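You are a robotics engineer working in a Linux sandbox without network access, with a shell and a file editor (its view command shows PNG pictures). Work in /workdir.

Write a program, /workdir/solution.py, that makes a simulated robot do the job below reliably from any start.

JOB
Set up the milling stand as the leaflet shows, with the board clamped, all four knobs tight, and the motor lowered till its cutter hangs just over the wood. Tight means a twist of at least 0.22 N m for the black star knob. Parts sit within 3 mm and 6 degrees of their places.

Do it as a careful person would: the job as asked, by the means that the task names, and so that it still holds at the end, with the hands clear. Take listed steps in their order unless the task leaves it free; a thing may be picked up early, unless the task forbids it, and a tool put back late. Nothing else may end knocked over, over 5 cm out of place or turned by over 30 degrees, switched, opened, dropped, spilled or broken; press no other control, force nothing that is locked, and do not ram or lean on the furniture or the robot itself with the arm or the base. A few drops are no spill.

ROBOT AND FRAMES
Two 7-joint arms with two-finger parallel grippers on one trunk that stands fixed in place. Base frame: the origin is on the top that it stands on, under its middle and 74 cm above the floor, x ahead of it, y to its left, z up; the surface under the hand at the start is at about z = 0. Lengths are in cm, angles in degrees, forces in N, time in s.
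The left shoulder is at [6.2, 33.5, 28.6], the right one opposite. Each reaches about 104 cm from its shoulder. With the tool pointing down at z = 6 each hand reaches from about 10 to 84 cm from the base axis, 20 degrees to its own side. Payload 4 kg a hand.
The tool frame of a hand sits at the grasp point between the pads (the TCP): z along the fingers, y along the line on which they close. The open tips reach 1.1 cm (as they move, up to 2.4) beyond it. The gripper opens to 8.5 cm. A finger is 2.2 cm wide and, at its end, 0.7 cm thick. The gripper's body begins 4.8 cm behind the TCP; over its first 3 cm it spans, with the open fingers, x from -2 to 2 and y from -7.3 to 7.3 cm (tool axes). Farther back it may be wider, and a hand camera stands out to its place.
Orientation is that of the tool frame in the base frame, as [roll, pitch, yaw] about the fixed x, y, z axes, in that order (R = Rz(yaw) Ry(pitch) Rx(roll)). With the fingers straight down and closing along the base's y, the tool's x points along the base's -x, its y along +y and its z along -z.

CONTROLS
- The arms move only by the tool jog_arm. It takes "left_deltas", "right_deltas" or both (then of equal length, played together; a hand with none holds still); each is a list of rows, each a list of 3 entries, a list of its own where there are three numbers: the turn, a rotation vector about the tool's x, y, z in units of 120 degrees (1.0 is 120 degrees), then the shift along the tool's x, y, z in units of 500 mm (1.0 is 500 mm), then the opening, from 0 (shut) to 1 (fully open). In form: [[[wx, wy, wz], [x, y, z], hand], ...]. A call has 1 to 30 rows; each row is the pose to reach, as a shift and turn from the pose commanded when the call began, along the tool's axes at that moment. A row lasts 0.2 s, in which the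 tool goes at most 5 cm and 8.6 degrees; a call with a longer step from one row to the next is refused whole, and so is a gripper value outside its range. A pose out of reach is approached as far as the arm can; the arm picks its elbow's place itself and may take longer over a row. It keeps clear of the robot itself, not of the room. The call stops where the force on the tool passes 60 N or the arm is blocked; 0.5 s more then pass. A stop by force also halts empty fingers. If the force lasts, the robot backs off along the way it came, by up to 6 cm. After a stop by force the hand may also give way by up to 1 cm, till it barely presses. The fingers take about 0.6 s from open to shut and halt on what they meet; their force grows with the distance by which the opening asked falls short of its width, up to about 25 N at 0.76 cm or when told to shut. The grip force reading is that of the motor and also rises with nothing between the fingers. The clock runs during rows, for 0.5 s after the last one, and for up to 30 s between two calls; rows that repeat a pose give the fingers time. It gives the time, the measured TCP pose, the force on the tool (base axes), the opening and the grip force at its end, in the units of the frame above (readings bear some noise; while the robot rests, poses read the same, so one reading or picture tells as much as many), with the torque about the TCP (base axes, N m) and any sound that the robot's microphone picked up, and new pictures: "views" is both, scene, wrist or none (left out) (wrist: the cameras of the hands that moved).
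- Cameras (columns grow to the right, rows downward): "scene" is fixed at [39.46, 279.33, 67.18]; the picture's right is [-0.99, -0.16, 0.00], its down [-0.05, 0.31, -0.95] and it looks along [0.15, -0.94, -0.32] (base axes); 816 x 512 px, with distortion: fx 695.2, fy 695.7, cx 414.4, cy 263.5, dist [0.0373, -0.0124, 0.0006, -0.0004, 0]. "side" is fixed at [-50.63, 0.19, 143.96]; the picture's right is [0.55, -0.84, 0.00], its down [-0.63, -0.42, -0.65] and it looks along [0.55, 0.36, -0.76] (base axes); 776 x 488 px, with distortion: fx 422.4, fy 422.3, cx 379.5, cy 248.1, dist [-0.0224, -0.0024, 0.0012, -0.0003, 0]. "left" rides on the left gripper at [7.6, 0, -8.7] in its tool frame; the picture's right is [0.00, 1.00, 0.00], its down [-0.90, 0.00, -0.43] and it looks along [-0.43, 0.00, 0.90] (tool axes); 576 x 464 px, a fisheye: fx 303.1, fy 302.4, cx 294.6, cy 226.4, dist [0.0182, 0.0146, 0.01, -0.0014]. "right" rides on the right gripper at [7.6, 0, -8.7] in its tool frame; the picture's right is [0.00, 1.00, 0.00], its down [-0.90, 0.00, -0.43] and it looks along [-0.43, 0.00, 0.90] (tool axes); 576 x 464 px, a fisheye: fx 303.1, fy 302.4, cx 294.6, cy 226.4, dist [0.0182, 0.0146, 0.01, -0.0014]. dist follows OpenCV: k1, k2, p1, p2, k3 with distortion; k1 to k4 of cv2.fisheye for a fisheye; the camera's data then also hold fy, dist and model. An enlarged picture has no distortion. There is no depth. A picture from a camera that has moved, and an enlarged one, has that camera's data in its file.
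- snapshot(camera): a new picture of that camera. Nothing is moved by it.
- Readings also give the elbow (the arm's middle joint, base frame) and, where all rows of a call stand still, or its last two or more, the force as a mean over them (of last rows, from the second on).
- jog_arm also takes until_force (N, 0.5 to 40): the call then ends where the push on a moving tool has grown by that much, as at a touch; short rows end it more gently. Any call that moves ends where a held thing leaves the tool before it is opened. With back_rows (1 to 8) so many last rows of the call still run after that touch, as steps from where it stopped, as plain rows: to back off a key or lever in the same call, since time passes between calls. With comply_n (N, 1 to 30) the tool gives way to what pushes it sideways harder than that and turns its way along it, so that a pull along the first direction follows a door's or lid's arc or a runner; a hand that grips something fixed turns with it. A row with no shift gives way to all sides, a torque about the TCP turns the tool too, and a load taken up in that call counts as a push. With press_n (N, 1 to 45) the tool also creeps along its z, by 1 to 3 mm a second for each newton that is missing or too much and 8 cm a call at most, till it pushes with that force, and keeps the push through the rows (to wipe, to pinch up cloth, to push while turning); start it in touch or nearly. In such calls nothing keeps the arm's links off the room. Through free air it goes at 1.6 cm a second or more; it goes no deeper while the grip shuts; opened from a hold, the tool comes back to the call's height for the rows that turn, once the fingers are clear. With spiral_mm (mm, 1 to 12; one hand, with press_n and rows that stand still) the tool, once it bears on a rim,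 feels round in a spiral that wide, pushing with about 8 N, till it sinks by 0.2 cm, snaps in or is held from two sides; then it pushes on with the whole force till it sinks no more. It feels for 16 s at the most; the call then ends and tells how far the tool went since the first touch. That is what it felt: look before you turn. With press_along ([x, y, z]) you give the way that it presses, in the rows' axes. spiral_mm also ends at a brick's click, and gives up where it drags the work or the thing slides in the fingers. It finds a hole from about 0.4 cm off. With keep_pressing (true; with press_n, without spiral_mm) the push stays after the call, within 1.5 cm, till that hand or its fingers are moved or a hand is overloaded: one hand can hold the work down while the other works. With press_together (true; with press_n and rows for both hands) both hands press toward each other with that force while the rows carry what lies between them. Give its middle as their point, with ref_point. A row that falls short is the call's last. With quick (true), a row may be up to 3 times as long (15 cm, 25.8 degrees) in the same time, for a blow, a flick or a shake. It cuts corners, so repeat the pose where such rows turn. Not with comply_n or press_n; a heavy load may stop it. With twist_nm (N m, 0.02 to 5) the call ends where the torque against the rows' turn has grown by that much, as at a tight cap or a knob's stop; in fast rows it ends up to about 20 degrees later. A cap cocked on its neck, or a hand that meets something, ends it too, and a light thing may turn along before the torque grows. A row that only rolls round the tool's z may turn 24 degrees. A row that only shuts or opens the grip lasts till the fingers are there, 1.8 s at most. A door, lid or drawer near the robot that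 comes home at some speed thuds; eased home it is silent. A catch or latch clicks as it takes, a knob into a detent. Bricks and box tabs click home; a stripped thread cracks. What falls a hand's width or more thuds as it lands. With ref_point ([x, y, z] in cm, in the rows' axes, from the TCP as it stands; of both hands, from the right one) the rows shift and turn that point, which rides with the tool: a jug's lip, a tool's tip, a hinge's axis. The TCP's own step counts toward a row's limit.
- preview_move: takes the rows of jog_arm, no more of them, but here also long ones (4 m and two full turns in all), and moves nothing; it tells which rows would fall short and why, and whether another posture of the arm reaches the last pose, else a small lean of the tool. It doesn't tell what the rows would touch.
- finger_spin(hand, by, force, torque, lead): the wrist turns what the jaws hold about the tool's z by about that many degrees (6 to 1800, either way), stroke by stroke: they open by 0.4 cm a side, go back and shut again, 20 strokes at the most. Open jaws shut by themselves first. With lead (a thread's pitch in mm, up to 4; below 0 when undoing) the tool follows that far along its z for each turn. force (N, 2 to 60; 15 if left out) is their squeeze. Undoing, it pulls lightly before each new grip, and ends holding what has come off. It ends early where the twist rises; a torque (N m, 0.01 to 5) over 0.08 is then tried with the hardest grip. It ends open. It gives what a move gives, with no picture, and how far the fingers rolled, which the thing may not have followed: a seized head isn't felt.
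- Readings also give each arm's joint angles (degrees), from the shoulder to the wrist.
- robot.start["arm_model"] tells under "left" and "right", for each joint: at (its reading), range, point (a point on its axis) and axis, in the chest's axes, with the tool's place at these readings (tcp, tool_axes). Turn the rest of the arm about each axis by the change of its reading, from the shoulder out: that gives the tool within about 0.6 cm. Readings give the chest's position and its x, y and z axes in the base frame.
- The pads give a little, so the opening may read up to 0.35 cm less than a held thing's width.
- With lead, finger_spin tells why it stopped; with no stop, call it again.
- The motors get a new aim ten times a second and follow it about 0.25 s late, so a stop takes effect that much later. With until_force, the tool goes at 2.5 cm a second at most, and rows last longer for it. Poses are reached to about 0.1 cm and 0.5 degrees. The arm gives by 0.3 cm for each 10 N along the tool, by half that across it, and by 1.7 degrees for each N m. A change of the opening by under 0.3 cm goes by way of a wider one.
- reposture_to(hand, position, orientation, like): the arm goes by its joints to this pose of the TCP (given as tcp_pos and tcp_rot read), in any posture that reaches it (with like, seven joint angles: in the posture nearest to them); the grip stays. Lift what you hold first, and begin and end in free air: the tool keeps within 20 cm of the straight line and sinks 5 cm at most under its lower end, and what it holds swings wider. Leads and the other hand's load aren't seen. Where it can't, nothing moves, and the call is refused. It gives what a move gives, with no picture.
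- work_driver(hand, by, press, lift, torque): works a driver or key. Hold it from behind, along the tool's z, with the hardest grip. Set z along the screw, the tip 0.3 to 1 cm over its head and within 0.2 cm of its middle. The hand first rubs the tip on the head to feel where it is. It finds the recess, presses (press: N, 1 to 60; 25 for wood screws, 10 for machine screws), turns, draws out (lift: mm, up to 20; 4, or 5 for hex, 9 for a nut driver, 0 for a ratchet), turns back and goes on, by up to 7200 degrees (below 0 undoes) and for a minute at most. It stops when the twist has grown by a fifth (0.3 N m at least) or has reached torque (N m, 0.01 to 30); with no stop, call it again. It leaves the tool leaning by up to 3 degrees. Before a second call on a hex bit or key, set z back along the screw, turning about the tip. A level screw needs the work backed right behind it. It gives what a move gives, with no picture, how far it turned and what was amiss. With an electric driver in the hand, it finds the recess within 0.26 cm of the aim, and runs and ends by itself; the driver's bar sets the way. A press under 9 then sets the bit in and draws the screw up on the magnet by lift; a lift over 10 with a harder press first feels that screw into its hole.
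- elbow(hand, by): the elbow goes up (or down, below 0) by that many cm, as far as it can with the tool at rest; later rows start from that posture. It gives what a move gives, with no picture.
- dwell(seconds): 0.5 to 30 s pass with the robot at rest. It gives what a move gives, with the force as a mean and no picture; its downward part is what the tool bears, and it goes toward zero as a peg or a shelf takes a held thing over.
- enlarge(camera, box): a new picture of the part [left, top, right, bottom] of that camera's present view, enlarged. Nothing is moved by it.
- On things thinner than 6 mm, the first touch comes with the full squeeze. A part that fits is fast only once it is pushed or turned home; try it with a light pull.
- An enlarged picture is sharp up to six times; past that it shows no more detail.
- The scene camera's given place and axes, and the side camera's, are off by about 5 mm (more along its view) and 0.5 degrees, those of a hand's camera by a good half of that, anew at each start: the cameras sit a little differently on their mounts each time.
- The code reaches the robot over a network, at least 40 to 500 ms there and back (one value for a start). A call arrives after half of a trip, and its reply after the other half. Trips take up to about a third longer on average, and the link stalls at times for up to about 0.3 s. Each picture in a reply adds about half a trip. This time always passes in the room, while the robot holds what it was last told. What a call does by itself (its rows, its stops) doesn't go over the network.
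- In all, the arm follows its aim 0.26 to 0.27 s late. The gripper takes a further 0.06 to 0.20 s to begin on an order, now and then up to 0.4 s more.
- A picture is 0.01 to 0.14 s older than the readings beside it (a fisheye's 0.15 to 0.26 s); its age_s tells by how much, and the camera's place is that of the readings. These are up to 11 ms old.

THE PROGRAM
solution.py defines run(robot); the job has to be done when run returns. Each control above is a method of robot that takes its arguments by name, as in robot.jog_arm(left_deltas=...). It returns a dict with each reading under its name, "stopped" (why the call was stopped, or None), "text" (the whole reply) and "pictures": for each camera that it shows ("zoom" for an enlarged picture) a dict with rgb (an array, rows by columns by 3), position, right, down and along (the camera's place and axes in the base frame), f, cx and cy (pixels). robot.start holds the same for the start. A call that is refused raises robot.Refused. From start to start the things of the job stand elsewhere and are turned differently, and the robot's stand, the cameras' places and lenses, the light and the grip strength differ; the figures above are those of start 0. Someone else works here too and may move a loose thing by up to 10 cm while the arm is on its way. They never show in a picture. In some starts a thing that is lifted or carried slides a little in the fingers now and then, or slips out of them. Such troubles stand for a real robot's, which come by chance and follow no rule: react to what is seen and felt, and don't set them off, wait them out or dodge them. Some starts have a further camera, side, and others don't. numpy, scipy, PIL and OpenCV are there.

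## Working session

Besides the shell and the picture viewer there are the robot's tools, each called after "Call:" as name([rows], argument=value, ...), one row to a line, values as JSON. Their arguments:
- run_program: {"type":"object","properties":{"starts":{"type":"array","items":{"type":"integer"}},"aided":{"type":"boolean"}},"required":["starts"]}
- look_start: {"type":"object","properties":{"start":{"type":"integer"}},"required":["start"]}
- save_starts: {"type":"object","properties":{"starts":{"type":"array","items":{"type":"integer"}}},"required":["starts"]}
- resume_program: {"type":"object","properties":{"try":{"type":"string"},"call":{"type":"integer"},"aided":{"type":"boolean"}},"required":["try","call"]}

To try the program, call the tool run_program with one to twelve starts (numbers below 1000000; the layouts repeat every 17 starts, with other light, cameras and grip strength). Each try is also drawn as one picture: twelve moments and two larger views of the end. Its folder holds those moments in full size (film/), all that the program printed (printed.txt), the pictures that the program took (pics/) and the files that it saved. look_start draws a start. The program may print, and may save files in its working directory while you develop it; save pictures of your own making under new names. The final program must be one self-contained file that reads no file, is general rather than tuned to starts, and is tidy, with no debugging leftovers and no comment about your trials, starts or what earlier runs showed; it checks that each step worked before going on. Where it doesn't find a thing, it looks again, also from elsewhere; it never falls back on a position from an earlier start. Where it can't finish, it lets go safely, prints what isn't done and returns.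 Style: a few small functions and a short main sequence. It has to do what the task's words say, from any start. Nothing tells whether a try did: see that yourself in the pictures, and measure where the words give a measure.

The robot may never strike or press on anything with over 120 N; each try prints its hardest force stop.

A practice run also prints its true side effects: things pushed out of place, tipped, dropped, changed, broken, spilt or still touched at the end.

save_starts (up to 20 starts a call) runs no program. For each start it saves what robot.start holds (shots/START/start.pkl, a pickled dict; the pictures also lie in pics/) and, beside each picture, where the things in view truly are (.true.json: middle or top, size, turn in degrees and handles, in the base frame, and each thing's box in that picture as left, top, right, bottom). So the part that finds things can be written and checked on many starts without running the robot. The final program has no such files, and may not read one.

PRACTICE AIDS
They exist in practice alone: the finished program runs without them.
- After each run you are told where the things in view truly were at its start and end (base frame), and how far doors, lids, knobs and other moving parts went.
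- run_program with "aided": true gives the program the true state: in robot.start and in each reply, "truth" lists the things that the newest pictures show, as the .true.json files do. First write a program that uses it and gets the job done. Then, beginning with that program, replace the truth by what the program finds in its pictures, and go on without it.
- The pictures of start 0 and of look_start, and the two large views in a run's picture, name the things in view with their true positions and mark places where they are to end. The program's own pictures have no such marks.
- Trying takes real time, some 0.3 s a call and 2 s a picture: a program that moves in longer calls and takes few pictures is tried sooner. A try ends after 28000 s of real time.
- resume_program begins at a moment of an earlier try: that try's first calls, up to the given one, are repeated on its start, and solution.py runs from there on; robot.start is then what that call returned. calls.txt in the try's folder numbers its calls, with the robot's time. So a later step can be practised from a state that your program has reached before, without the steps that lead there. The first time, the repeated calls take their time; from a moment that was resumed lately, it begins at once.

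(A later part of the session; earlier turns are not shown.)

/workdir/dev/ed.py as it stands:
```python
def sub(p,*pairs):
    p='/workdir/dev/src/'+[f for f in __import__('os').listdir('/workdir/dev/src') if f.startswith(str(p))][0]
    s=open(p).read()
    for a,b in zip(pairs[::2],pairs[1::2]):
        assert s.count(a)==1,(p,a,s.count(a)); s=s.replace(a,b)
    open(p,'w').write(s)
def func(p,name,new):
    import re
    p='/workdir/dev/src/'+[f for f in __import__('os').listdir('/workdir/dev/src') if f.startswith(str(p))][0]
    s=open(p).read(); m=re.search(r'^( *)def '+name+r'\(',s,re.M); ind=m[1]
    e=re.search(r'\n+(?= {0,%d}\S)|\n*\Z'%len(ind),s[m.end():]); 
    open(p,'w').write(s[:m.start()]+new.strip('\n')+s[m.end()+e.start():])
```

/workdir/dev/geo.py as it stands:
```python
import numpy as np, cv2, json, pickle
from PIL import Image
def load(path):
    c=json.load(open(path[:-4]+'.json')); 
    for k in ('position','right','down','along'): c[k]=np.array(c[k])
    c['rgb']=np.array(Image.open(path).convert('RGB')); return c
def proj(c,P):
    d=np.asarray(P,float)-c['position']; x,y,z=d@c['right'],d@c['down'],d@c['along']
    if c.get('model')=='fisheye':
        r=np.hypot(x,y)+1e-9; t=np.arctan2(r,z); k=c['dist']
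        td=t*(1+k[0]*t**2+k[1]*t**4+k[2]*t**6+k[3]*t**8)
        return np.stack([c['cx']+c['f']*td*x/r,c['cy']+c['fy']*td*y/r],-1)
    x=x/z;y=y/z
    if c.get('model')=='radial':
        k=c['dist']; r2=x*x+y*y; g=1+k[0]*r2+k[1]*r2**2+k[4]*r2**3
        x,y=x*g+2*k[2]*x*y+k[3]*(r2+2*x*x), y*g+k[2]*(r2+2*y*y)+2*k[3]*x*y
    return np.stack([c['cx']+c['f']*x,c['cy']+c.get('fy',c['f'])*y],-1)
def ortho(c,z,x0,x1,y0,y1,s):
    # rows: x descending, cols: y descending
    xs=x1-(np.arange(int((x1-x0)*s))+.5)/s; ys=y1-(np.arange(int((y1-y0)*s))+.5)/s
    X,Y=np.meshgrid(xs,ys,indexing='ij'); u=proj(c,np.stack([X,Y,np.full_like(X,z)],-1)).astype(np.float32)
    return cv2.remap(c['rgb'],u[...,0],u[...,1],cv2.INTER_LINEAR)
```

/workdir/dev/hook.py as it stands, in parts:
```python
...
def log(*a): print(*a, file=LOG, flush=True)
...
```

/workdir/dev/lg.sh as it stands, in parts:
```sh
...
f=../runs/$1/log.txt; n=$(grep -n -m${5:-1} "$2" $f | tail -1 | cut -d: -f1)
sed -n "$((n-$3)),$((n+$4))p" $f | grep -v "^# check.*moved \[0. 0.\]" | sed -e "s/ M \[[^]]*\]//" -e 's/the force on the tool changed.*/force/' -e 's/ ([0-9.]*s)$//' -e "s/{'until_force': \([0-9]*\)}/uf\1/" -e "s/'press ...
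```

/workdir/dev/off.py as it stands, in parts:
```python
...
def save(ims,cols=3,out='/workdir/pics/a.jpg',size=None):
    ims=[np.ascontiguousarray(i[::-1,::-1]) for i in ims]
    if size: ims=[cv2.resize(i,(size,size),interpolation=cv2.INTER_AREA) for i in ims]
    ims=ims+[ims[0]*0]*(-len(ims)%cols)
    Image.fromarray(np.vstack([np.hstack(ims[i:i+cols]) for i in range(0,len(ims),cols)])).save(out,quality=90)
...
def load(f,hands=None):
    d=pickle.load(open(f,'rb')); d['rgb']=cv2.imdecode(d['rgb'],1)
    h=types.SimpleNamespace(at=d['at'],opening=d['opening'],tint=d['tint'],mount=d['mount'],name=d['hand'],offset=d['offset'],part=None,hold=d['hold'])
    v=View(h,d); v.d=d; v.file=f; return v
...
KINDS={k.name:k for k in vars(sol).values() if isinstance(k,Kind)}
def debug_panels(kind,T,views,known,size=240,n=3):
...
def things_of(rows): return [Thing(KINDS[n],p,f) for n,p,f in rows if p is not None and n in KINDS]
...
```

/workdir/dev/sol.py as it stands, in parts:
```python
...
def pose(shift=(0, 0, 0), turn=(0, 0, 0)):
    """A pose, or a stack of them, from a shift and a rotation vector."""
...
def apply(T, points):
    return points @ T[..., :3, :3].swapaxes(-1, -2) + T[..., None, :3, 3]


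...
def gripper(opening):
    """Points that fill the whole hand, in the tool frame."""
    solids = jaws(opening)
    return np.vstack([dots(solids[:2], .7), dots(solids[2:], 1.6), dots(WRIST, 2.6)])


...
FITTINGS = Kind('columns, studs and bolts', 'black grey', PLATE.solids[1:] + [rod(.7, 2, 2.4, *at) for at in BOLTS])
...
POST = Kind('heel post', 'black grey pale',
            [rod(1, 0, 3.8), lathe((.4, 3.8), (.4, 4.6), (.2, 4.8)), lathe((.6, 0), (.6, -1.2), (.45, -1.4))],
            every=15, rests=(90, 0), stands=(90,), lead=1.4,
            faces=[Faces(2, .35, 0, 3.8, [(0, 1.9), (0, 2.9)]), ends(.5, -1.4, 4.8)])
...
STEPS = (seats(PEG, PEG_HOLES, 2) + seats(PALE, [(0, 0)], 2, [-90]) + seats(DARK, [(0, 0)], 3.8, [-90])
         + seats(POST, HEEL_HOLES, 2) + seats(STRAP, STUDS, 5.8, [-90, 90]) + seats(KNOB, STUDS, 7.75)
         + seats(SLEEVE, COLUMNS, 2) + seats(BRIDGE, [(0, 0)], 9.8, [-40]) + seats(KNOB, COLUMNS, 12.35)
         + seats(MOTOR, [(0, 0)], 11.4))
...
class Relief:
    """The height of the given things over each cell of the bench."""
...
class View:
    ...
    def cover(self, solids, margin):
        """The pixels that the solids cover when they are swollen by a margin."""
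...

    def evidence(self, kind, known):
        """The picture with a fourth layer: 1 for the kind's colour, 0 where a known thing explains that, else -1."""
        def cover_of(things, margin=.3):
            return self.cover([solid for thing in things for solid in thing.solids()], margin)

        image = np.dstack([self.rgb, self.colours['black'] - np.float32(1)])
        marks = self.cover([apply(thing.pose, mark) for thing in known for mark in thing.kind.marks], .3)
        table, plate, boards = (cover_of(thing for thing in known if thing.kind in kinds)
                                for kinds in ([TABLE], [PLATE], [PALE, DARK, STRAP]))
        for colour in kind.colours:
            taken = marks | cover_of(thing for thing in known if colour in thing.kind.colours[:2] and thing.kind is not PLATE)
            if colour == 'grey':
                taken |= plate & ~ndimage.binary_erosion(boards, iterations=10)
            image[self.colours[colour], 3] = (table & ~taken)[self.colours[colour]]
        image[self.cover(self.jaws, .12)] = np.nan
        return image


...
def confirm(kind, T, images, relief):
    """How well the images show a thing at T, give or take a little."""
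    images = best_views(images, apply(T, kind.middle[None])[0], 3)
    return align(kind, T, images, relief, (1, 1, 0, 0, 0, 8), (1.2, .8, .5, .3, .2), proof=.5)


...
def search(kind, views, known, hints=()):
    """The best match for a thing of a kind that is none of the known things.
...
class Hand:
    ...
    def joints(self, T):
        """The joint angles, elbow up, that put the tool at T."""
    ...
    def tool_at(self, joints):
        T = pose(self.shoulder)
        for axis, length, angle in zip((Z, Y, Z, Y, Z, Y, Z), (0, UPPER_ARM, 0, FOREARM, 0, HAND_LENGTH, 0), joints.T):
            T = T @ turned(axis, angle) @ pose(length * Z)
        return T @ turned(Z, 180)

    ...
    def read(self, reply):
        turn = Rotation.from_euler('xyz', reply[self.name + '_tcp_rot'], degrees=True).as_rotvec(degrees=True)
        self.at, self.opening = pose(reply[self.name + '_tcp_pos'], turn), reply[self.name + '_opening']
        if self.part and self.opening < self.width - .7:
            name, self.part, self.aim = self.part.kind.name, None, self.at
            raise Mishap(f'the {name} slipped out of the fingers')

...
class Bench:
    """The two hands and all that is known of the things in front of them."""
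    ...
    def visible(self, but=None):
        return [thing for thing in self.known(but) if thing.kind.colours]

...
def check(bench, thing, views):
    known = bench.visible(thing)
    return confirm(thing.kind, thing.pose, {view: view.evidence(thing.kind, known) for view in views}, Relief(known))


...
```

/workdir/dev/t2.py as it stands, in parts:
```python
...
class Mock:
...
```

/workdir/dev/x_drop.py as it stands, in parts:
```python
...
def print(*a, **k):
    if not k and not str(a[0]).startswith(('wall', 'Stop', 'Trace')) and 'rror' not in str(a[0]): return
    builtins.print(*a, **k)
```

```bash
cd /workdir/dev && awk '/==== star knob/{n++} n==2' ../runs/016_start7/log.txt | sed -n 1,46p | sed -E 's/ M \[[^]]*\]//; s/\{.by.*20\}//; s/ the force on the tool changed.*//' | cut -c1-250 | grep -v "^# check\|view"; echo; awk '/==== star knob/{n++} n==4' ../runs/016_start14/log.txt | sed -n 1,42p | sed -E 's/ M \[[^]]*\]//; s/\{.by.*20\}//; s/ the force on the tool changed.*//' | cut -c1-250 | grep -v "view"
```

```text
==== star knob -> [30.56, -7.67, 7.75] hd -0.4 lean 0.0
# plan star knob right cost 3.2 tilt 0 at [ 30.9 -44.7   3.7] grip [0.  0.  3.7] w 3.45 to seat (2.4s)
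319 1036s r rep  [30.88, -44.73, 11.69] [-179.9, 0.2, -40.1] F [0.8, -0.1, 0.8] w 8.49 [-24, 14, 1, 132, -1, 32, -13]
321 1039s r jog  [30.96, -44.85, 11.67] [-179.9, 0.2, -41.9] F [-0.2, -0.5, -0.3] w 4.36 [-24, 15, 2, 132, -1, 32, -14]
322 1042s r jog {'until_force': 8} [30.9, -44.79, 7.76] [-179.9, 0.2, -41.9] F [0.0, 0.1, 1.4] w 4.36 [-24, 21, 1, 135, -2, 23, -13]
323 1044s r jog {'until_force': 6} [30.77, -44.79, 3.73] [-179.9, 0.3, -41.9] F [-0.4, 0.1, -0.2] w 4.36 [-25, 29, 0, 137, -2, 13, -13]
324 1046s r jog  [30.76, -44.8, 3.73] [-179.9, 0.2, -41.9] F [0.6, -0.2, 0.6] w 3.44 [-25, 29, 0, 138, -2, 13, -13]
325 1047s r jog {'until_force': 25} [30.83, -44.91, 4.02] [-179.9, 0.2, -41.9] F [0.0, -0.6, 0.0] w 3.44 [-25, 28, 1, 137, -2, 13, -13]
326 1048s r jog  [30.89, -45.01, 5.23] [-179.9, 0.2, -41.9] F [0.9, -0.1, 0.1] w 3.44 [-25, 26, 1, 137, -2, 16, -13]
327 1052s r jog  [34.13, -27.58, 12.31] [-180.0, 0.1, 7.1] F [0.2, 0.0, 0.5] w 3.44 [0, 15, -13, 130, 6, 34, -10]
328 1055s r jog  [30.41, -8.08, 13.79] [-179.8, -0.2, 59.9] F [1.0, -0.3, -0.1] w 3.44 [21, 22, -30, 118, 16, 43, -2]
# in_hand star knob seen-hold [-0.    0.   -0.46] rot(tool) [0. 0. 0.] | hold  hd 59.9
330 1057s r jog {'until_force': 10} [30.54, -8.08, 14.35] [-179.8, -0.2, 59.8] F [0.1, -1.5, -0.3] w 3.44 [21, 22, -30, 117, 15, 44, -1]
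331 1059s r jog {'until_force': 5} [30.42, -7.98, 11.94] [-179.7, -0.7, 59.8] F [-1.0, 2.7, 0.5] w 3.44 [23, 24, -29, 120, 18, 39, -3] stopped in row 1 (right hand):
332 1126s r fin  [30.47, -7.79, 11.75] [179.8, -0.4, 179.9] F [0.0, -0.5, 0.2] w 5.18 [93, 38, 71, 121, -46, 55, -175] fingers rolled: 960.0 strokes: 6
333 1187s r fin  [30.43, -7.73, 11.65] [-179.9, 0.3, 179.8] F [-0.7, -0.4, 1.1] w 5.18 [94, 39, 72, 121, -47, 55, -175] fingers rolled: 720.0 strokes: 5
334 1247s r fin  [30.3, -7.84, 11.84] [-179.6, 0.2, -100.8] F [-0.2, -0.3, -0.4] w 0.01 [81, 26, 47, 121, -29, 42, -115] fingers rolled: 500.0 strokes: 4 stopped: the grip shut on nothing
335 1249s r jog  [30.3, -7.85, 11.88] [-179.6, 0.1, -100.8] F [0.5, -0.4, 0.7] w 1.01 [81, 26, 47, 121, -29, 42, -115]
336 1250s r jog  [30.45, -8.01, 19.92] [-179.5, 0.3, -100.8] F [-0.1, -1.1, -0.2] w 1.01 [89, 17, 55, 114, -17, 55, -126]
337 1252s r jog  [30.42, -7.96, 19.89] [-179.6, 0.2, -100.8] F [0.5, 0.3, 0.3] w 8.53 [89, 17, 55, 114, -17, 55, -126]
!! MISHAP the star knob does not sit right
# plan star knob left cost 2.3 tilt 0 at [30.5 -8.1 11.4] grip [0.  0.  3.7] w 3.45 to seat (0.7s)
339 1262s r rep  [14.12, -63.23, 36.89] [-179.8, 0.3, -75.2] F [1.0, 1.0, 0.5] w 8.53 [-52, 0, 22, 95, 0, 85, 0]
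340 1268s l rep  [30.4, -8.09, 19.42] [-179.9, 0.0, -48.2] F [0.2, 0.3, 0.4] w 8.46 [58, 28, 0, 90, 0, 61, -11]
342 1270s l jog  [30.7, -7.9, 19.42] [-179.9, 0.0, -42.1] F [0.4, -0.4, 0.1] w 4.36 [59, 28, 0, 90, 0, 61, -16]
343 1273s l jog {'until_force': 8} [30.68, -7.85, 15.4] [-179.9, 0.0, -42.1] F [0.4, 0.2, -0.4] w 4.36 [59, 31, 0, 93, 0, 55, -16]
344 1275s l jog {'until_force': 6} [30.75, -7.89, 11.38] [-179.9, 0.0, -42.1] F [-0.1, 0.5, -0.7] w 4.36 [58, 35, 0, 96, 0, 48, -16]
345 1277s l jog  [30.67, -7.94, 11.4] [179.9, 0.0, -42.1] F [-2.8, -2.6, -0.8] w 3.52 [58, 35, 0, 96, 0, 48, -16]
346 1278s l jog {'until_force': 25} [30.67, -7.94, 11.4] [179.9, 0.0, -42.1] F [-0.3, -4.7, -8.8] w 3.52 [58, 34, 0, 96, 0, 48, -16]
347 1280s l jog  [30.66, -7.94, 11.4] [180.0, -0.1, -41.9] F [4.1, -12.9, -34.8] w 3.48 [58, 34, 0, 96, 0, 48, -16]
!! MISHAP the arm was stopped
348 1281s l jog  [30.66, -7.95, 11.43] [-179.6, 0.8, -41.6] F [10.5, -21.1, -46.1] w 3.48 [59, 35, 0, 95, 0, 50, -17]
!! MISHAP the arm was stopped
349 1283s l jog  [30.67, -7.98, 11.47] [-179.4, 1.4, -41.5] F [-0.5, -0.8, -0.3] w 3.48 [58, 35, 0, 94, 0, 51, -17] stops so far: 1 stopped in row 1 (left hand): the arm was blocked; the commanded pose is now the measured one
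!! MISHAP the arm was stopped
350 1284s l jog  [30.67, -7.99, 11.47] [-179.3, 1.6, -41.5] F [4.2, -8.3, -36.3] w 3.48 [58, 35, 0, 94, 0, 51, -17] stops so far: 1
!! MISHAP the arm was stopped
351 1286s l jog  [31.07, -8.42, 16.0] [-179.4, 0.4, -41.5] F [-0.8, -0.9, -0.4] w 0.03 [58, 32, 0, 91, 0, 57, -17] stops so far: 1 stopped in row 1 (left hand): the held thing left the tool; the commanded pose is now the measured one
```

```bash
cd /workdir/dev && awk '/==== star knob/{n++} n==3' ../runs/016_start14/log.txt | sed -n 1,40p | sed -E 's/ M \[[^]]*\]//; s/\{.by.*20\}//; s/ the force on the tool changed.*//' | cut -c1-230 | grep -v "view"; echo; awk '/==== star knob/{n++} n==3' ../runs/016_start0/log.txt | sed -n 1,24p | sed -E 's/ M \[[^]]*\]//; s/\{.by.*20\}//; s/ the force on the tool changed.*//' | cut -c1-230 | grep -v "view" | tail -14
```

```text
==== star knob -> [21.08, -12.32, 12.35] hd 0.1 lean 0.0
# plan star knob right cost 6.6 tilt 15 at [ 17.7 -53.3   3.3] grip [0.5 0.  3.3] w 3.45 to [26.22, 7.98, -0.0] hd 60.0 lean 0.0 (5.9s)
347 1235s r rep  [17.75, -53.3, 11.31] [179.9, 15.2, -61.6] F [-0.3, -0.3, 0.4] w 8.52 [-58, 20, 2, 127, -1, 47, 0]
# check star knob 0.65 2.611940298507463 [17.47, -52.8, 0.0] hd -62.6 lean 0.0 moved [-0.    0.04] err [-0.03, -0.1, 0.03] true yaw 119.0 tilt 0 (0.1s)
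# check star knob 0.79 2.238805970149254 [13.94, -43.51, 0.0] hd 135.5 lean 0.0 moved [-0.03 -0.09] err [0.04, -0.11, 0.03] true yaw 74.0 tilt 0 (0.1s)
349 1238s r jog  [17.75, -53.29, 11.31] [179.8, 15.2, -62.8] F [-0.1, -0.4, -0.1] w 4.36 [-59, 20, 2, 127, -1, 46, 0]
350 1240s r jog {'until_force': 8} [17.78, -53.18, 7.27] [179.8, 15.2, -62.8] F [-1.0, 0.7, 0.4] w 4.36 [-58, 27, 2, 129, -2, 38, 0]
351 1242s r jog {'until_force': 6} [17.73, -53.21, 3.23] [179.8, 15.2, -62.8] F [-0.4, 0.3, 0.3] w 4.36 [-59, 33, 1, 131, -2, 30, 0]
352 1244s r jog  [17.73, -53.22, 3.25] [179.8, 15.2, -62.8] F [1.2, 0.7, 1.1] w 3.48 [-59, 33, 1, 131, -2, 30, 0]
353 1245s r jog {'until_force': 25} [17.72, -53.18, 3.64] [179.8, 15.1, -62.8] F [-0.1, 0.4, -0.2] w 3.48 [-59, 33, 2, 131, -2, 30, 0]
354 1246s r jog  [17.68, -53.23, 4.7] [179.9, 15.1, -62.8] F [1.5, 0.1, -0.2] w 3.48 [-59, 31, 2, 131, -2, 32, 0]
355 1251s r jog  [42.28, -27.47, 16.98] [-179.9, 15.2, 5.7] F [-0.5, -0.6, 0.0] w 3.48 [-5, 29, -19, 98, 8, 68, -11]
356 1256s r jog  [26.5, 8.36, 5.14] [180.0, 14.9, 60.1] F [-0.3, 0.2, -0.7] w 3.48 [46, 52, -29, 84, 22, 64, -21]
# in_hand star knob seen-hold [0. 0. 0.] rot(tool) [-0. -0. -0.] | hold err [0.06, 0.04, 0.03] true yaw -119.0 tilt 0 hd 60.1
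358 1258s r jog {'until_force': 5} [26.46, 8.32, 3.26] [-179.9, 14.9, 60.0] F [-0.3, 0.0, 1.3] w 3.48 [47, 54, -28, 85, 23, 62, -22] stopped in row 1 (right hand):
359 1260s r jog  [26.51, 8.34, 3.27] [-179.9, 14.9, 60.0] F [0.7, 1.0, 1.0] w 4.4 [47, 54, -28, 85, 23, 62, -22]
360 1262s r jog  [26.63, 8.35, 11.22] [-179.9, 14.8, 60.0] F [0.4, -0.5, 0.5] w 4.4 [45, 47, -30, 82, 20, 71, -19]
361 1263s r jog  [26.58, 8.35, 11.14] [-179.9, 14.9, 59.9] F [0.6, -0.1, 0.2] w 8.52 [46, 47, -30, 82, 20, 72, -19]
# plan star knob left cost 2.7 tilt 0 at [26.2  8.   3.7] grip [0.  0.  3.7] w 3.45 to seat (0.7s)
362 1270s r rep  [14.06, -63.25, 36.91] [-180.0, -0.2, -74.8] F [-0.2, 0.2, 1.5] w 8.52 [-66, 0, 9, 95, 0, 84, 0]
363 reposture_to REFUSED it found no way there; nothing moved {'position': [26.2, 8.0, 11.7], 'like': [51.1, 19.4, 0.0, 125.2, 0.0, 35.4, 8.9], 'orientation': [180.0, 0.0, -60.0]}
364 1275s l jog  [39.9, 38.86, 23.76] [-180.0, -0.1, 5.1] F [-0.7, -0.3, -0.5] w 8.5 [-21, 10, -13, 109, 2, 60, 1]
365 1279s l jog  [26.16, 8.01, 11.52] [-179.7, 0.0, -59.9] F [-0.2, 0.2, -0.1] w 8.5 [24, 23, -34, 124, 22, 37, -14]
# check star knob 0.94 2.6741293532338313 [26.23, 7.94, -0.0] hd 61.3 lean 0.0 moved [ 0.   -0.04] err [0.03, 0.04, 0.02] true yaw -119.0 tilt 0 (0.1s)
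367 1281s l jog  [26.19, 8.04, 11.55] [-179.7, 0.0, -59.1] F [0.1, 1.2, -0.1] w 4.43 [24, 23, -34, 124, 22, 37, -15]
368 1284s l jog {'until_force': 8} [26.2, 8.07, 7.56] [-179.8, 0.0, -59.1] F [0.7, 0.3, 0.0] w 4.43 [29, 28, -28, 127, 27, 30, -20]
369 1286s l jog {'until_force': 6} [26.22, 7.94, 3.56] [-179.8, 0.0, -59.1] F [0.3, 0.0, -0.1] w 4.43 [35, 34, -21, 129, 33, 22, -25]
370 1288s l jog  [26.2, 7.95, 3.51] [-179.8, 0.0, -59.1] F [0.9, -0.2, 0.2] w 3.49 [35, 34, -21, 129, 33, 21, -25]
371 1289s l jog {'until_force': 25} [26.25, 7.86, 3.95] [-179.7, -0.1, -59.1] F [0.6, -0.7, -0.1] w 3.49 [34, 33, -22, 128, 33, 22, -25]
372 1290s l jog  [26.24, 7.85, 4.96] [-179.7, -0.1, -59.1] F [0.2, -0.1, -0.5] w 3.49 [33, 32, -23, 128, 31, 24, -24]
373 1293s l jog  [21.12, -12.24, 18.27] [-179.8, -0.1, -60.1] F [-1.1, -0.6, 0.2] w 3.49 [50, 33, -33, 90, 20, 62, -28]
# in_hand star knob seen-hold [0. 0. 0.] rot(tool) [0. 0. 0.] | hold err [-0.07, 0.06, -0.07] true yaw -120.0 tilt 1 hd 119.9
375 1296s l jog {'until_force': 5} [21.21, -12.25, 15.89] [-179.7, -0.2, -60.0] F [2.9, 0.7, -0.3] w 3.49 [51, 35, -32, 92, 21, 58, -30] stopped in row 1 (left hand):
376 1361s l fin  [21.31, -12.29, 15.85] [-179.8, 0.8, 80.2] F [-0.3, -0.3, 0.0] w 5.26 [33, 50, -68, 92, 48, 71, 168] fingers rolled: 940.0 strokes: 6
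377 1422s l fin  [21.32, -12.24, 15.64] [-179.4, 0.6, 80.5] F [-0.3, -0.8, 0.3] w 5.16 [34, 50, -68, 92, 48, 71, 168] fingers rolled: 720.0 strokes: 5
378 1506s l fin  [21.31, -12.23, 15.51] [178.8, -0.3, -61.0] F [-0.4, -0.6, 0.2] w 5.16 [61, 32, -13, 93, 7, 54, -16] fingers rolled: 680.0 strokes: 6 stopped: the twist at the wrist rose to the torque asked for

357 1178s r jog {'until_force': 8} [18.67, -4.6, 6.55] [179.9, 0.0, 61.3] F [-0.5, 0.0, -0.1] w 4.31 [65, 26, 0, 130, 0, 23, -5]
358 1181s r jog {'until_force': 6} [18.77, -4.72, 2.37] [179.9, 0.0, 61.3] F [-0.3, -0.5, -0.5] w 4.31 [65, 33, 0, 132, 0, 14, -5]
359 1182s r jog  [18.77, -4.71, 2.38] [179.9, 0.0, 61.3] F [-0.4, -0.2, 0.2] w 3.44 [65, 33, 0, 132, 0, 14, -5]
360 1183s r jog {'until_force': 25} [18.74, -4.61, 2.81] [179.9, -0.1, 61.3] F [-0.5, 0.4, -0.2] w 3.44 [65, 32, 0, 131, 0, 15, -5]
361 1184s r jog  [18.74, -4.65, 3.78] [179.9, -0.1, 61.3] F [-0.3, -0.8, -1.0] w 3.44 [65, 30, 0, 131, 0, 17, -5]
362 1188s r jog  [21.26, 27.8, 17.02] [179.9, -0.1, 59.7] F [-0.1, -0.1, 0.0] w 3.44 [76, 49, 2, 54, -1, 75, -15]
# in_hand star knob seen-hold [0. 0. 0.] rot(tool) [0. 0. 0.] | hold err [0.02, -0.0, 0.08] true yaw 120.0 tilt 0 hd -120.3
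364 1190s r jog {'until_force': 5} [21.23, 27.71, 14.91] [179.9, 0.0, 59.7] F [0.4, -1.0, 0.5] w 3.44 [76, 50, 2, 56, -1, 72, -15] stopped in row 1 (right hand):
365 1213s r fin  [21.3, 27.65, 14.68] [-179.9, 0.1, 79.6] F [-0.7, -0.1, -0.1] w 0.79 [73, 51, -6, 56, 4, 72, 1] heard: thud fingers rolled: 160.0 strokes: 2 stopped: the grip shut on nothing
366 1215s r jog  [21.3, 27.65, 14.68] [-179.8, 0.1, 79.6] F [0.4, -0.4, -0.9] w 1.71 [73, 51, -6, 56, 4, 72, 1]
367 1216s r jog  [21.28, 27.68, 22.71] [-179.8, 0.1, 79.7] F [0.3, 0.0, -0.8] w 1.71 [73, 48, -6, 47, 4, 84, 1]
368 1218s r jog  [21.27, 27.69, 22.75] [-179.8, 0.1, 79.7] F [-0.9, 0.0, 0.4] w 8.52 [73, 48, -6, 47, 4, 84, 1]
# check star knob 0.06 2.6741293532338313 [21.83, 28.73, 12.35] hd -125.1 lean 0.0 moved [0.5  0.98]  (0.1s)
!! MISHAP the star knob does not sit right
```

```bash
cd /workdir/dev && cat > kn.py <<'E'
import sys,re,glob,ast
for f in sorted(glob.glob(sys.argv[1]+'/log.txt')):
    L=open(f).read().split('\n'); out=f.split('/')[-2][9:]+':'; pz=None
    for i,l in enumerate(L):
        g=lambda l:[ast.literal_eval(a) for a in re.findall(r'\[[^\[\]]*\]',re.sub(r'\{.*\}','',l))[:5]]
        if l.startswith('===='): seat=g(l)[0]
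        if "until_force': 25" in l: pz=g(L[i-1])[0][2]
        if ' fin ' in l and ' fin ' not in L[i-1] and 'until_force' in L[i-1]:
            a=g(L[i-1]); e=[x for x in L[i-5:i] if 'in_hand' in x]; m=re.search(r'err \[(.*?)\]',e[-1]) if e else None
            out+=f" | dz{a[0][2]-pz-seat[2]:.2f} g{pz:.1f} F{a[2][0]:.0f},{a[2][1]:.0f},{a[2][2]:.0f} xy{a[0][0]-round(seat[0]*0+ (30.5 if seat[2]<9 else 21.31 if seat[0]<30 else 39.69),2):.2f},{(a[0][1]-(12.2 if seat[2]<9 else 7.71)*(1 if abs((seat[1]-(12.2 if seat[2]<9 else 7.71)+5)%10-5)<1 else -1)+5)%10-5:.2f}"+(' FELL' if 'nothing' in l else '')
    print(out)
E
python3 kn.py '../runs/016*'; python3 kn.py '../runs/014*' | cut -c1-250
```

```text
0: | dz0.00 g3.7 F-1,3,5 xy-0.02,0.04 | dz-0.02 g3.5 F-0,-1,1 xy-0.05,0.01 | dz0.18 g2.4 F0,-1,0 xy-0.08,0.00 FELL | dz0.04 g3.8 F0,-1,-0 xy-0.02,0.13 | dz-0.17 g4.1 F2,0,0 xy-0.01,-0.02
1003: | dz-0.01 g3.6 F0,0,0 xy-0.05,0.09 | dz-0.02 g3.6 F1,0,1 xy0.01,0.00 | dz-0.16 g2.5 F1,0,2 xy0.00,0.01 | dz-0.17 g4.1 F1,0,0 xy-0.10,-0.17
1006: | dz-0.02 g3.7 F0,-1,1 xy-0.01,-0.00 | dz-0.02 g3.6 F1,-0,0 xy0.02,0.03 | dz-0.18 g3.7 F0,0,2 xy-0.04,-0.09 | dz-0.16 g3.6 F-0,1,-0 xy0.02,0.01
1008: | dz-0.01 g3.6 F3,1,1 xy-0.13,0.19 | dz-0.01 g3.8 F-1,0,1 xy-0.12,0.00 | dz-0.18 g2.5 F-1,1,-0 xy0.07,0.12 | dz-0.18 g3.7 F1,1,-0 xy0.07,0.13
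1012: | dz-0.01 g3.6 F1,-1,0 xy-0.01,0.05 | dz0.00 g3.6 F-2,-2,1 xy-0.32,-0.01 | dz-0.17 g2.5 F-2,-2,1 xy0.00,0.01 | dz-0.17 g3.6 F0,0,0 xy-0.01,-0.02
13: | dz-0.01 g3.7 F-1,3,0 xy-0.05,0.05 | dz0.01 g3.7 F-1,-0,1 xy-0.12,0.00 | dz-0.18 g2.5 F1,0,-0 xy-0.07,-0.12 | dz0.13 g3.6 F-1,-0,0 xy0.03,-0.05
14: | dz-0.02 g3.7 F0,1,1 xy0.05,-0.00 | dz0.00 g3.6 F-2,2,-2 xy-0.10,-0.19 | dz0.03 g3.5 F3,1,-0 xy-0.10,0.04
15: | dz0.06 g3.7 F-1,-2,0 xy-0.01,0.03 | dz0.06 g3.7 F-0,-2,1 xy0.00,0.04
16: | dz-0.01 g3.5 F1,-0,1 xy-0.10,0.16 | dz0.01 g3.7 F-1,-3,1 xy-0.13,0.03 | dz-0.16 g2.5 F0,0,0 xy0.03,0.06 | dz-0.17 g4.1 F-0,1,0 xy-0.04,-0.09
21: | dz0.49 g3.7 F2,-3,0 xy0.05,0.00 | dz-0.01 g3.6 F-0,0,0 xy-0.07,-0.10 | dz0.11 g3.7 F-1,-1,1 xy0.10,0.13 | dz-0.19 g3.8 F-3,-2,1 xy-0.19,0.02
28: | dz-0.02 g2.5 F0,-1,1 xy-0.11,0.16 | dz0.01 g3.6 F-1,-0,1 xy-0.07,-0.13 | dz-0.18 g3.5 F1,-3,-0 xy-0.01,0.02 | dz-0.16 g3.0 F0,-2,1 xy-0.04,-0.01
7: | dz-0.02 g3.7 F-1,-0,0 xy0.13,0.03 | dz0.46 g3.7 F-1,3,0 xy-0.08,-0.18Traceback (most recent call last):
  File "/workdir/dev/kn.py", line 7, in <module>
    if "until_force': 25" in l: pz=g(L[i-1])[0][2]
                                   ~^^^^^^^^
  File "/workdir/dev/kn.py", line 5, in <lambda>
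    g=lambda l:[ast.literal_eval(a) for a in re.findall(r'\[[^\[\]]*\]',re.sub(r'\{.*\}','',l))[:5]]
                ~~~~~~~~~~~~~~~~^^^
    return _convert(node_or_string)
    return list(map(_convert, node.elts))
    left = _convert_signed_num(node.left)
    return _convert_num(node)
    _raise_malformed_node(node)
    ~~~~~~~~~~~~~~~~~~~~~^^^^^^
    raise ValueError(msg + f': {node!r}')
ValueError: malformed node or string on line 1: <ast.BinOp object at 0x7f822ceaba90>
```

```bash
cd /workdir/dev && export OMP_NUM_THREADS=1 OPENBLAS_NUM_THREADS=1 && cat > t44.py <<'E'
from off import *
import t2,re,ast
b=Bench(t2.Mock(0)); H=dict(l=b.hands[0],r=b.hands[1]); rows=[]
for f in sorted(glob.glob(sys.argv[1]+'/log.txt')):
    last={}
    for l in open(f):
        m=re.match(r'(\d+) \d+s (.) (\w+) .* w \S+ (\[[^]]*\])',l)
        if not m: continue
        h=H[m[2]]; q=np.array(ast.literal_eval(m[4]))*h.signs
        if m[3]=='rep' and m[2] in last:
            true=h.tool_at(np.linspace(last[m[2]],q,49)); model=h.tool_at(np.linspace(h.joints(true[0]),h.joints(true[-1]),49))
            P=gripper(8); dz=(apply(true,P)[...,2].min(1)-apply(model,P)[...,2].min(1)); dxy=norm((true-model)[:,:2,3],axis=1)
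            rows.append((dz.min(),dxy.max(),f.split('/')[-2][9:],m[1],last[m[2]].tolist(),q.tolist(),true[0,2,3].round(),apply(true,P)[...,2].min().round(1)))
        last[m[2]]=q
rows.sort(key=lambda r:r[0]); print(len(rows))
for r in rows[:10]: print(np.round(r[:2],1),*r[2:])
rows.sort(key=lambda r:-r[1])
for r in rows[:8]: print(np.round(r[:2],1),*r[2:])
E
python3 t44.py '../runs/016*'; grep -h -A1 "until_force': 25" ../runs/016_start13/log.txt | tail -2 | cut -c1-160; grep -h REFUSED ../runs/016*/log.txt | wc -l
```

```text
715
[-5.3  3.3] 16 265 [66, 34, -97, 128, 38, 63, 114] [82, 0, -7, 94, 0, 84, 0] 18.0 16.4
[-5.1  6.8] 7 319 [77, 37, -111, 132, 36, 66, 104] [-24, 14, -1, 132, 1, 32, 13] 19.0 8.7
[-5.   6.7] 1006 266 [74, 36, -110, 131, 36, 68, 106] [-50, 15, -2, 131, 1, 32, 7] 20.0 8.9
[-4.9  5.1] 1012 323 [64, 39, -100, 128, 42, 67, 114] [-81, 35, -1, 90, 0, 69, -5] 18.0 10.2
[-4.7  5. ] 13 255 [64, 38, -99, 128, 41, 66, 109] [-77, 36, -2, 87, -2, 70, -12] 18.0 10.7
[-4.6  4.8] 1003 266 [65, 33, -96, 128, 38, 62, 115] [-54, 51, 0, 56, -14, 75, -72] 18.0 11.9
[-4.5  4.1] 1008 261 [66, 34, -98, 129, 39, 63, 115] [-73, 39, -1, 81, 0, 73, -1] 18.0 11.1
[-4.3  5. ] 0 307 [67, 33, -96, 129, 38, 62, 115] [-53, 51, -1, 58, -14, 73, -75] 18.0 11.4
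[-4.3  5.3] 14 267 [74, 37, -109, 132, 37, 67, 109] [-37, 21, 0, 126, 7, 46, 14] 19.0 8.2
[-4.3  4.7] 0 273 [66, 33, -91, 131, 41, 57, 38] [-66, 38, -2, 89, 1, 52, 4] 16.0 8.6
[-5.1  6.8] 7 319 [77, 37, -111, 132, 36, 66, 104] [-24, 14, -1, 132, 1, 32, 13] 19.0 8.7
[-5.   6.7] 1006 266 [74, 36, -110, 131, 36, 68, 106] [-50, 15, -2, 131, 1, 32, 7] 20.0 8.9
[-4.1  6.7] 21 330 [95, 38, -108, 128, 38, 70, 128] [-27, 20, 0, 128, -7, 45, -16] 20.0 8.7
[-0.8  5.7] 0 425 [-38, 28, -25, 107, 35, 19, -29] [66, 0, 8, 95, 0, 85, 0] 18.0 16.6
[-4.3  5.3] 14 267 [74, 37, -109, 132, 37, 67, 109] [-37, 21, 0, 126, 7, 46, 14] 19.0 8.2
[-4.9  5.1] 1012 323 [64, 39, -100, 128, 42, 67, 114] [-81, 35, -1, 90, 0, 69, -5] 18.0 10.2
[-4.3  5. ] 0 307 [67, 33, -96, 129, 38, 62, 115] [-53, 51, -1, 58, -14, 73, -75] 18.0 11.4
[-4.7  5. ] 13 255 [64, 38, -99, 128, 41, 66, 109] [-77, 36, -2, 87, -2, 70, -12] 18.0 10.7
340 1602s r jog {'until_force': 25} [50.85, -7.54, 17.78] [180.0, 0.0, 33.3] F [0.1, 0.3, -5.5] M [-0.01, -0.01, -0.03] w 5.17 [28, 34, -1, 83, 1, 62, 2]
341 1604s r jog  [50.78, -7.47, 22.04] [180.0, 0.1, 33.3] F [-0.6, 0.4, -6.8] M [-0.02, -0.01, 0.02] w 5.17 [28, 32, -1, 79, 1, 69, 2]
1
```

```bash
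cd /workdir/dev && export OMP_NUM_THREADS=1 OPENBLAS_NUM_THREADS=1 && cat > t45.py <<'E'
from off import *
import re
def checks(run,name,lim):
    out=[]; n=None
    for l in open(run+'/log.txt'):
        m=re.match(r'(\d+) view',l)
        if m: n=int(m[1])
        m=re.match(r'# check '+name+r' (\S+) (\S+) \[(.*?)\] hd (\S+) lean (\S+)',l)
        if m and float(m[1])<lim and float(m[2])>=1 and n>60: out.append((f'{run}/v{n:03d}.pkl',float(m[1]),np.array(eval(m[3]))))
    return out
def setup(f,kind,xyz):
    v=load(f); th=things_of(v.d['things']); t=min((t for t in th if t.kind is kind),key=lambda t:norm(t.pose[:3,3]-xyz)); return v,t,[o for o in th if o is not t and o.kind.colours]
if __name__=='__main__':
    kind=KINDS[sys.argv[2]]; rows=[c for r in sorted(glob.glob(sys.argv[1])) for c in checks(r,kind.name,float(sys.argv[3]))]; ims=[]
    for f,s,xyz in rows[:int(sys.argv[4])]:
        v,t,known=setup(f,kind,xyz); m=confirm(kind,t.pose,{v:v.evidence(kind,known)},Relief(known)); print(f[8:],s,round(m.score,2))
        ims.append(debug_panels(kind,m.pose,[v],known,n=1))
    save(ims,3)
E
python3 t45.py '../runs/016*' 'heel post' .45 9
```

```text
016_start0/v163.pkl 0.08 0.08
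016_start1003/v141.pkl 0.35 0.35
016_start1008/v144.pkl 0.09 0.09
016_start1012/v156.pkl 0.01 0.01
016_start1012/v204.pkl 0.08 0.08
016_start1012/v220.pkl 0.28 0.28
016_start13/v140.pkl 0.16 0.16
016_start14/v077.pkl 0.35 0.35
016_start14/v157.pkl 0.13 0.13
```

View /workdir/pics/a.jpg

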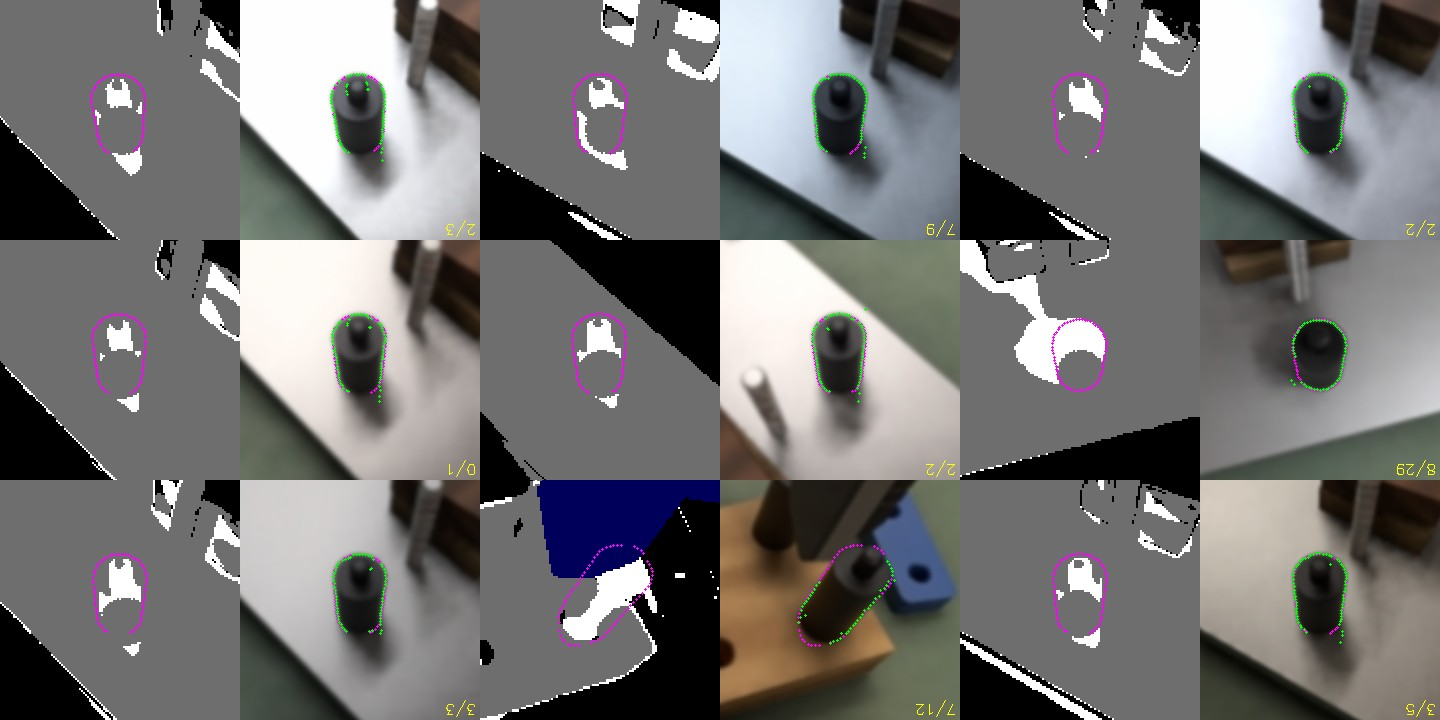

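```bash
cd /workdir/dev && export OMP_NUM_THREADS=1 OPENBLAS_NUM_THREADS=1 && python3 - <<'E'
from ed import *
sub(3,'''    def evidence(self, kind, known):
        """The picture with a fourth layer: 1 for the kind's colour, 0 where a known thing explains that, else -1."""
''','''    def evidence(self, kind, known, spot=np.inf):
        """The picture with a fourth layer: 1 for the kind's colour, 0 where a known thing explains that, else -1.

        A hole at the given spot counts as filled.
        """
''','''        marks = self.cover([apply(thing.pose, mark) for thing in known for mark in thing.kind.marks], .3)
''','''        marks = [apply(thing.pose, mark) for thing in known for mark in thing.kind.marks]
        marks = self.cover([mark for mark in marks if norm(mark.mean(0) - spot) > 1], .3)
''')
sub(5,'''    known = bench.visible(thing)
    return confirm(thing.kind, thing.pose, {view: view.evidence(thing.kind, known) for view in views}, Relief(known))''',
'''    known = bench.visible(thing)
    images = {view: view.evidence(thing.kind, known, thing.pose[:3, 3]) for view in views}
    return confirm(thing.kind, thing.pose, images, Relief(known))''')
E
cat > t46.py <<'E'
from t45 import *
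from multiprocessing import Pool
def one(run):
    pos=[];neg=[]
    for f,s,xyz in checks(run,'heel post',9):
        v,t,known=setup(f,POST,xyz); m=confirm(POST,t.pose,{v:v.evidence(POST,known,t.pose[:3,3])},Relief(known)); pos.append((xyz[2]<2.2,m.score,m.crisp,m.shown))
    for f in sorted(glob.glob(run+'/v*.pkl')):
        d=pickle.load(open(f,'rb')); th=things_of(d['things'])
        if not any(t.kind is FITTINGS for t in th) or d['held']: continue
        for k,seat in STEPS[6:8]:
            T=th[1].pose@seat
            if any(t.kind is POST and norm((t.pose-T)[:3,3])<3 for t in th) or norm(d['position']-T[:3,3])>32: continue
            v=load(f); known=[t for t in th if t.kind.colours]; m=confirm(POST,T,{v:v.evidence(POST,known,T[:3,3])},Relief(known))
            if m.shown>=1: neg.append((m.score,m.crisp,f[8:]))
    return pos,neg
P=[];N=[]
for p,n in Pool(2).imap(one,sorted(glob.glob('../runs/016*'))): P+=p;N+=n
f=lambda r:' '.join(f'{a:.2f}/{b:.2f}' for a,b in r)
print('seat',f(sorted(p[1:3] for p in P if p[0])[:14])); print('seat crisp',f(sorted((p[1:3] for p in P if p[0]),key=lambda p:p[1])[:8])); print('rack',f(sorted(p[1:3] for p in P if not p[0])[:10]));print('rack crisp',f(sorted((p[1:3] for p in P if not p[0]),key=lambda p:p[1])[:8]))
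print('neg',len(N),[(round(float(a),2),round(float(b),2),c) for a,b,c in sorted(N)[::-1][:12]])
E
python3 t46.py
```

```text
seat 0.26/1.00 0.32/1.00 0.43/1.00 0.44/1.00 0.46/1.00 0.51/0.99 0.55/1.00 0.63/1.00 0.65/1.00 0.66/1.00 0.66/1.00 0.66/1.00 0.67/1.00 0.68/1.00
seat crisp 0.51/0.99 0.67/1.00 0.70/1.00 0.79/1.00 0.79/1.00 0.66/1.00 0.66/1.00 0.83/1.00
rack 0.00/0.00 0.35/1.00 0.50/1.00 0.53/0.99 0.54/1.00 0.54/1.00 0.58/1.00 0.63/1.00 0.66/1.00 0.66/1.00
rack crisp 0.00/0.00 0.82/0.96 0.90/0.98 0.78/0.98 0.87/0.98 0.72/0.99 0.92/0.99 0.53/0.99
neg 172 [(1.0, 1.0, '016_start28/v242.pkl'), (1.0, 1.0, '016_start21/v173.pkl'), (1.0, 1.0, '016_start15/v162.pkl'), (1.0, 1.0, '016_start1012/v230.pkl'), (1.0, 1.0, '016_start1012/v212.pkl'), (1.0, 1.0, '016_start1008/v152.pkl'), (1.0, 1.0, '016_start1003/v147.pkl'), (1.0, 1.0, '016_start0/v177.pkl'), (1.0, 1.0, '016_start0/v169.pkl'), (1.0, 0.98, '016_start1012/v236.pkl'), (1.0, 0.95, '016_start14/v167.pkl'), (1.0, 0.93, '016_start14/v183.pkl')]
```

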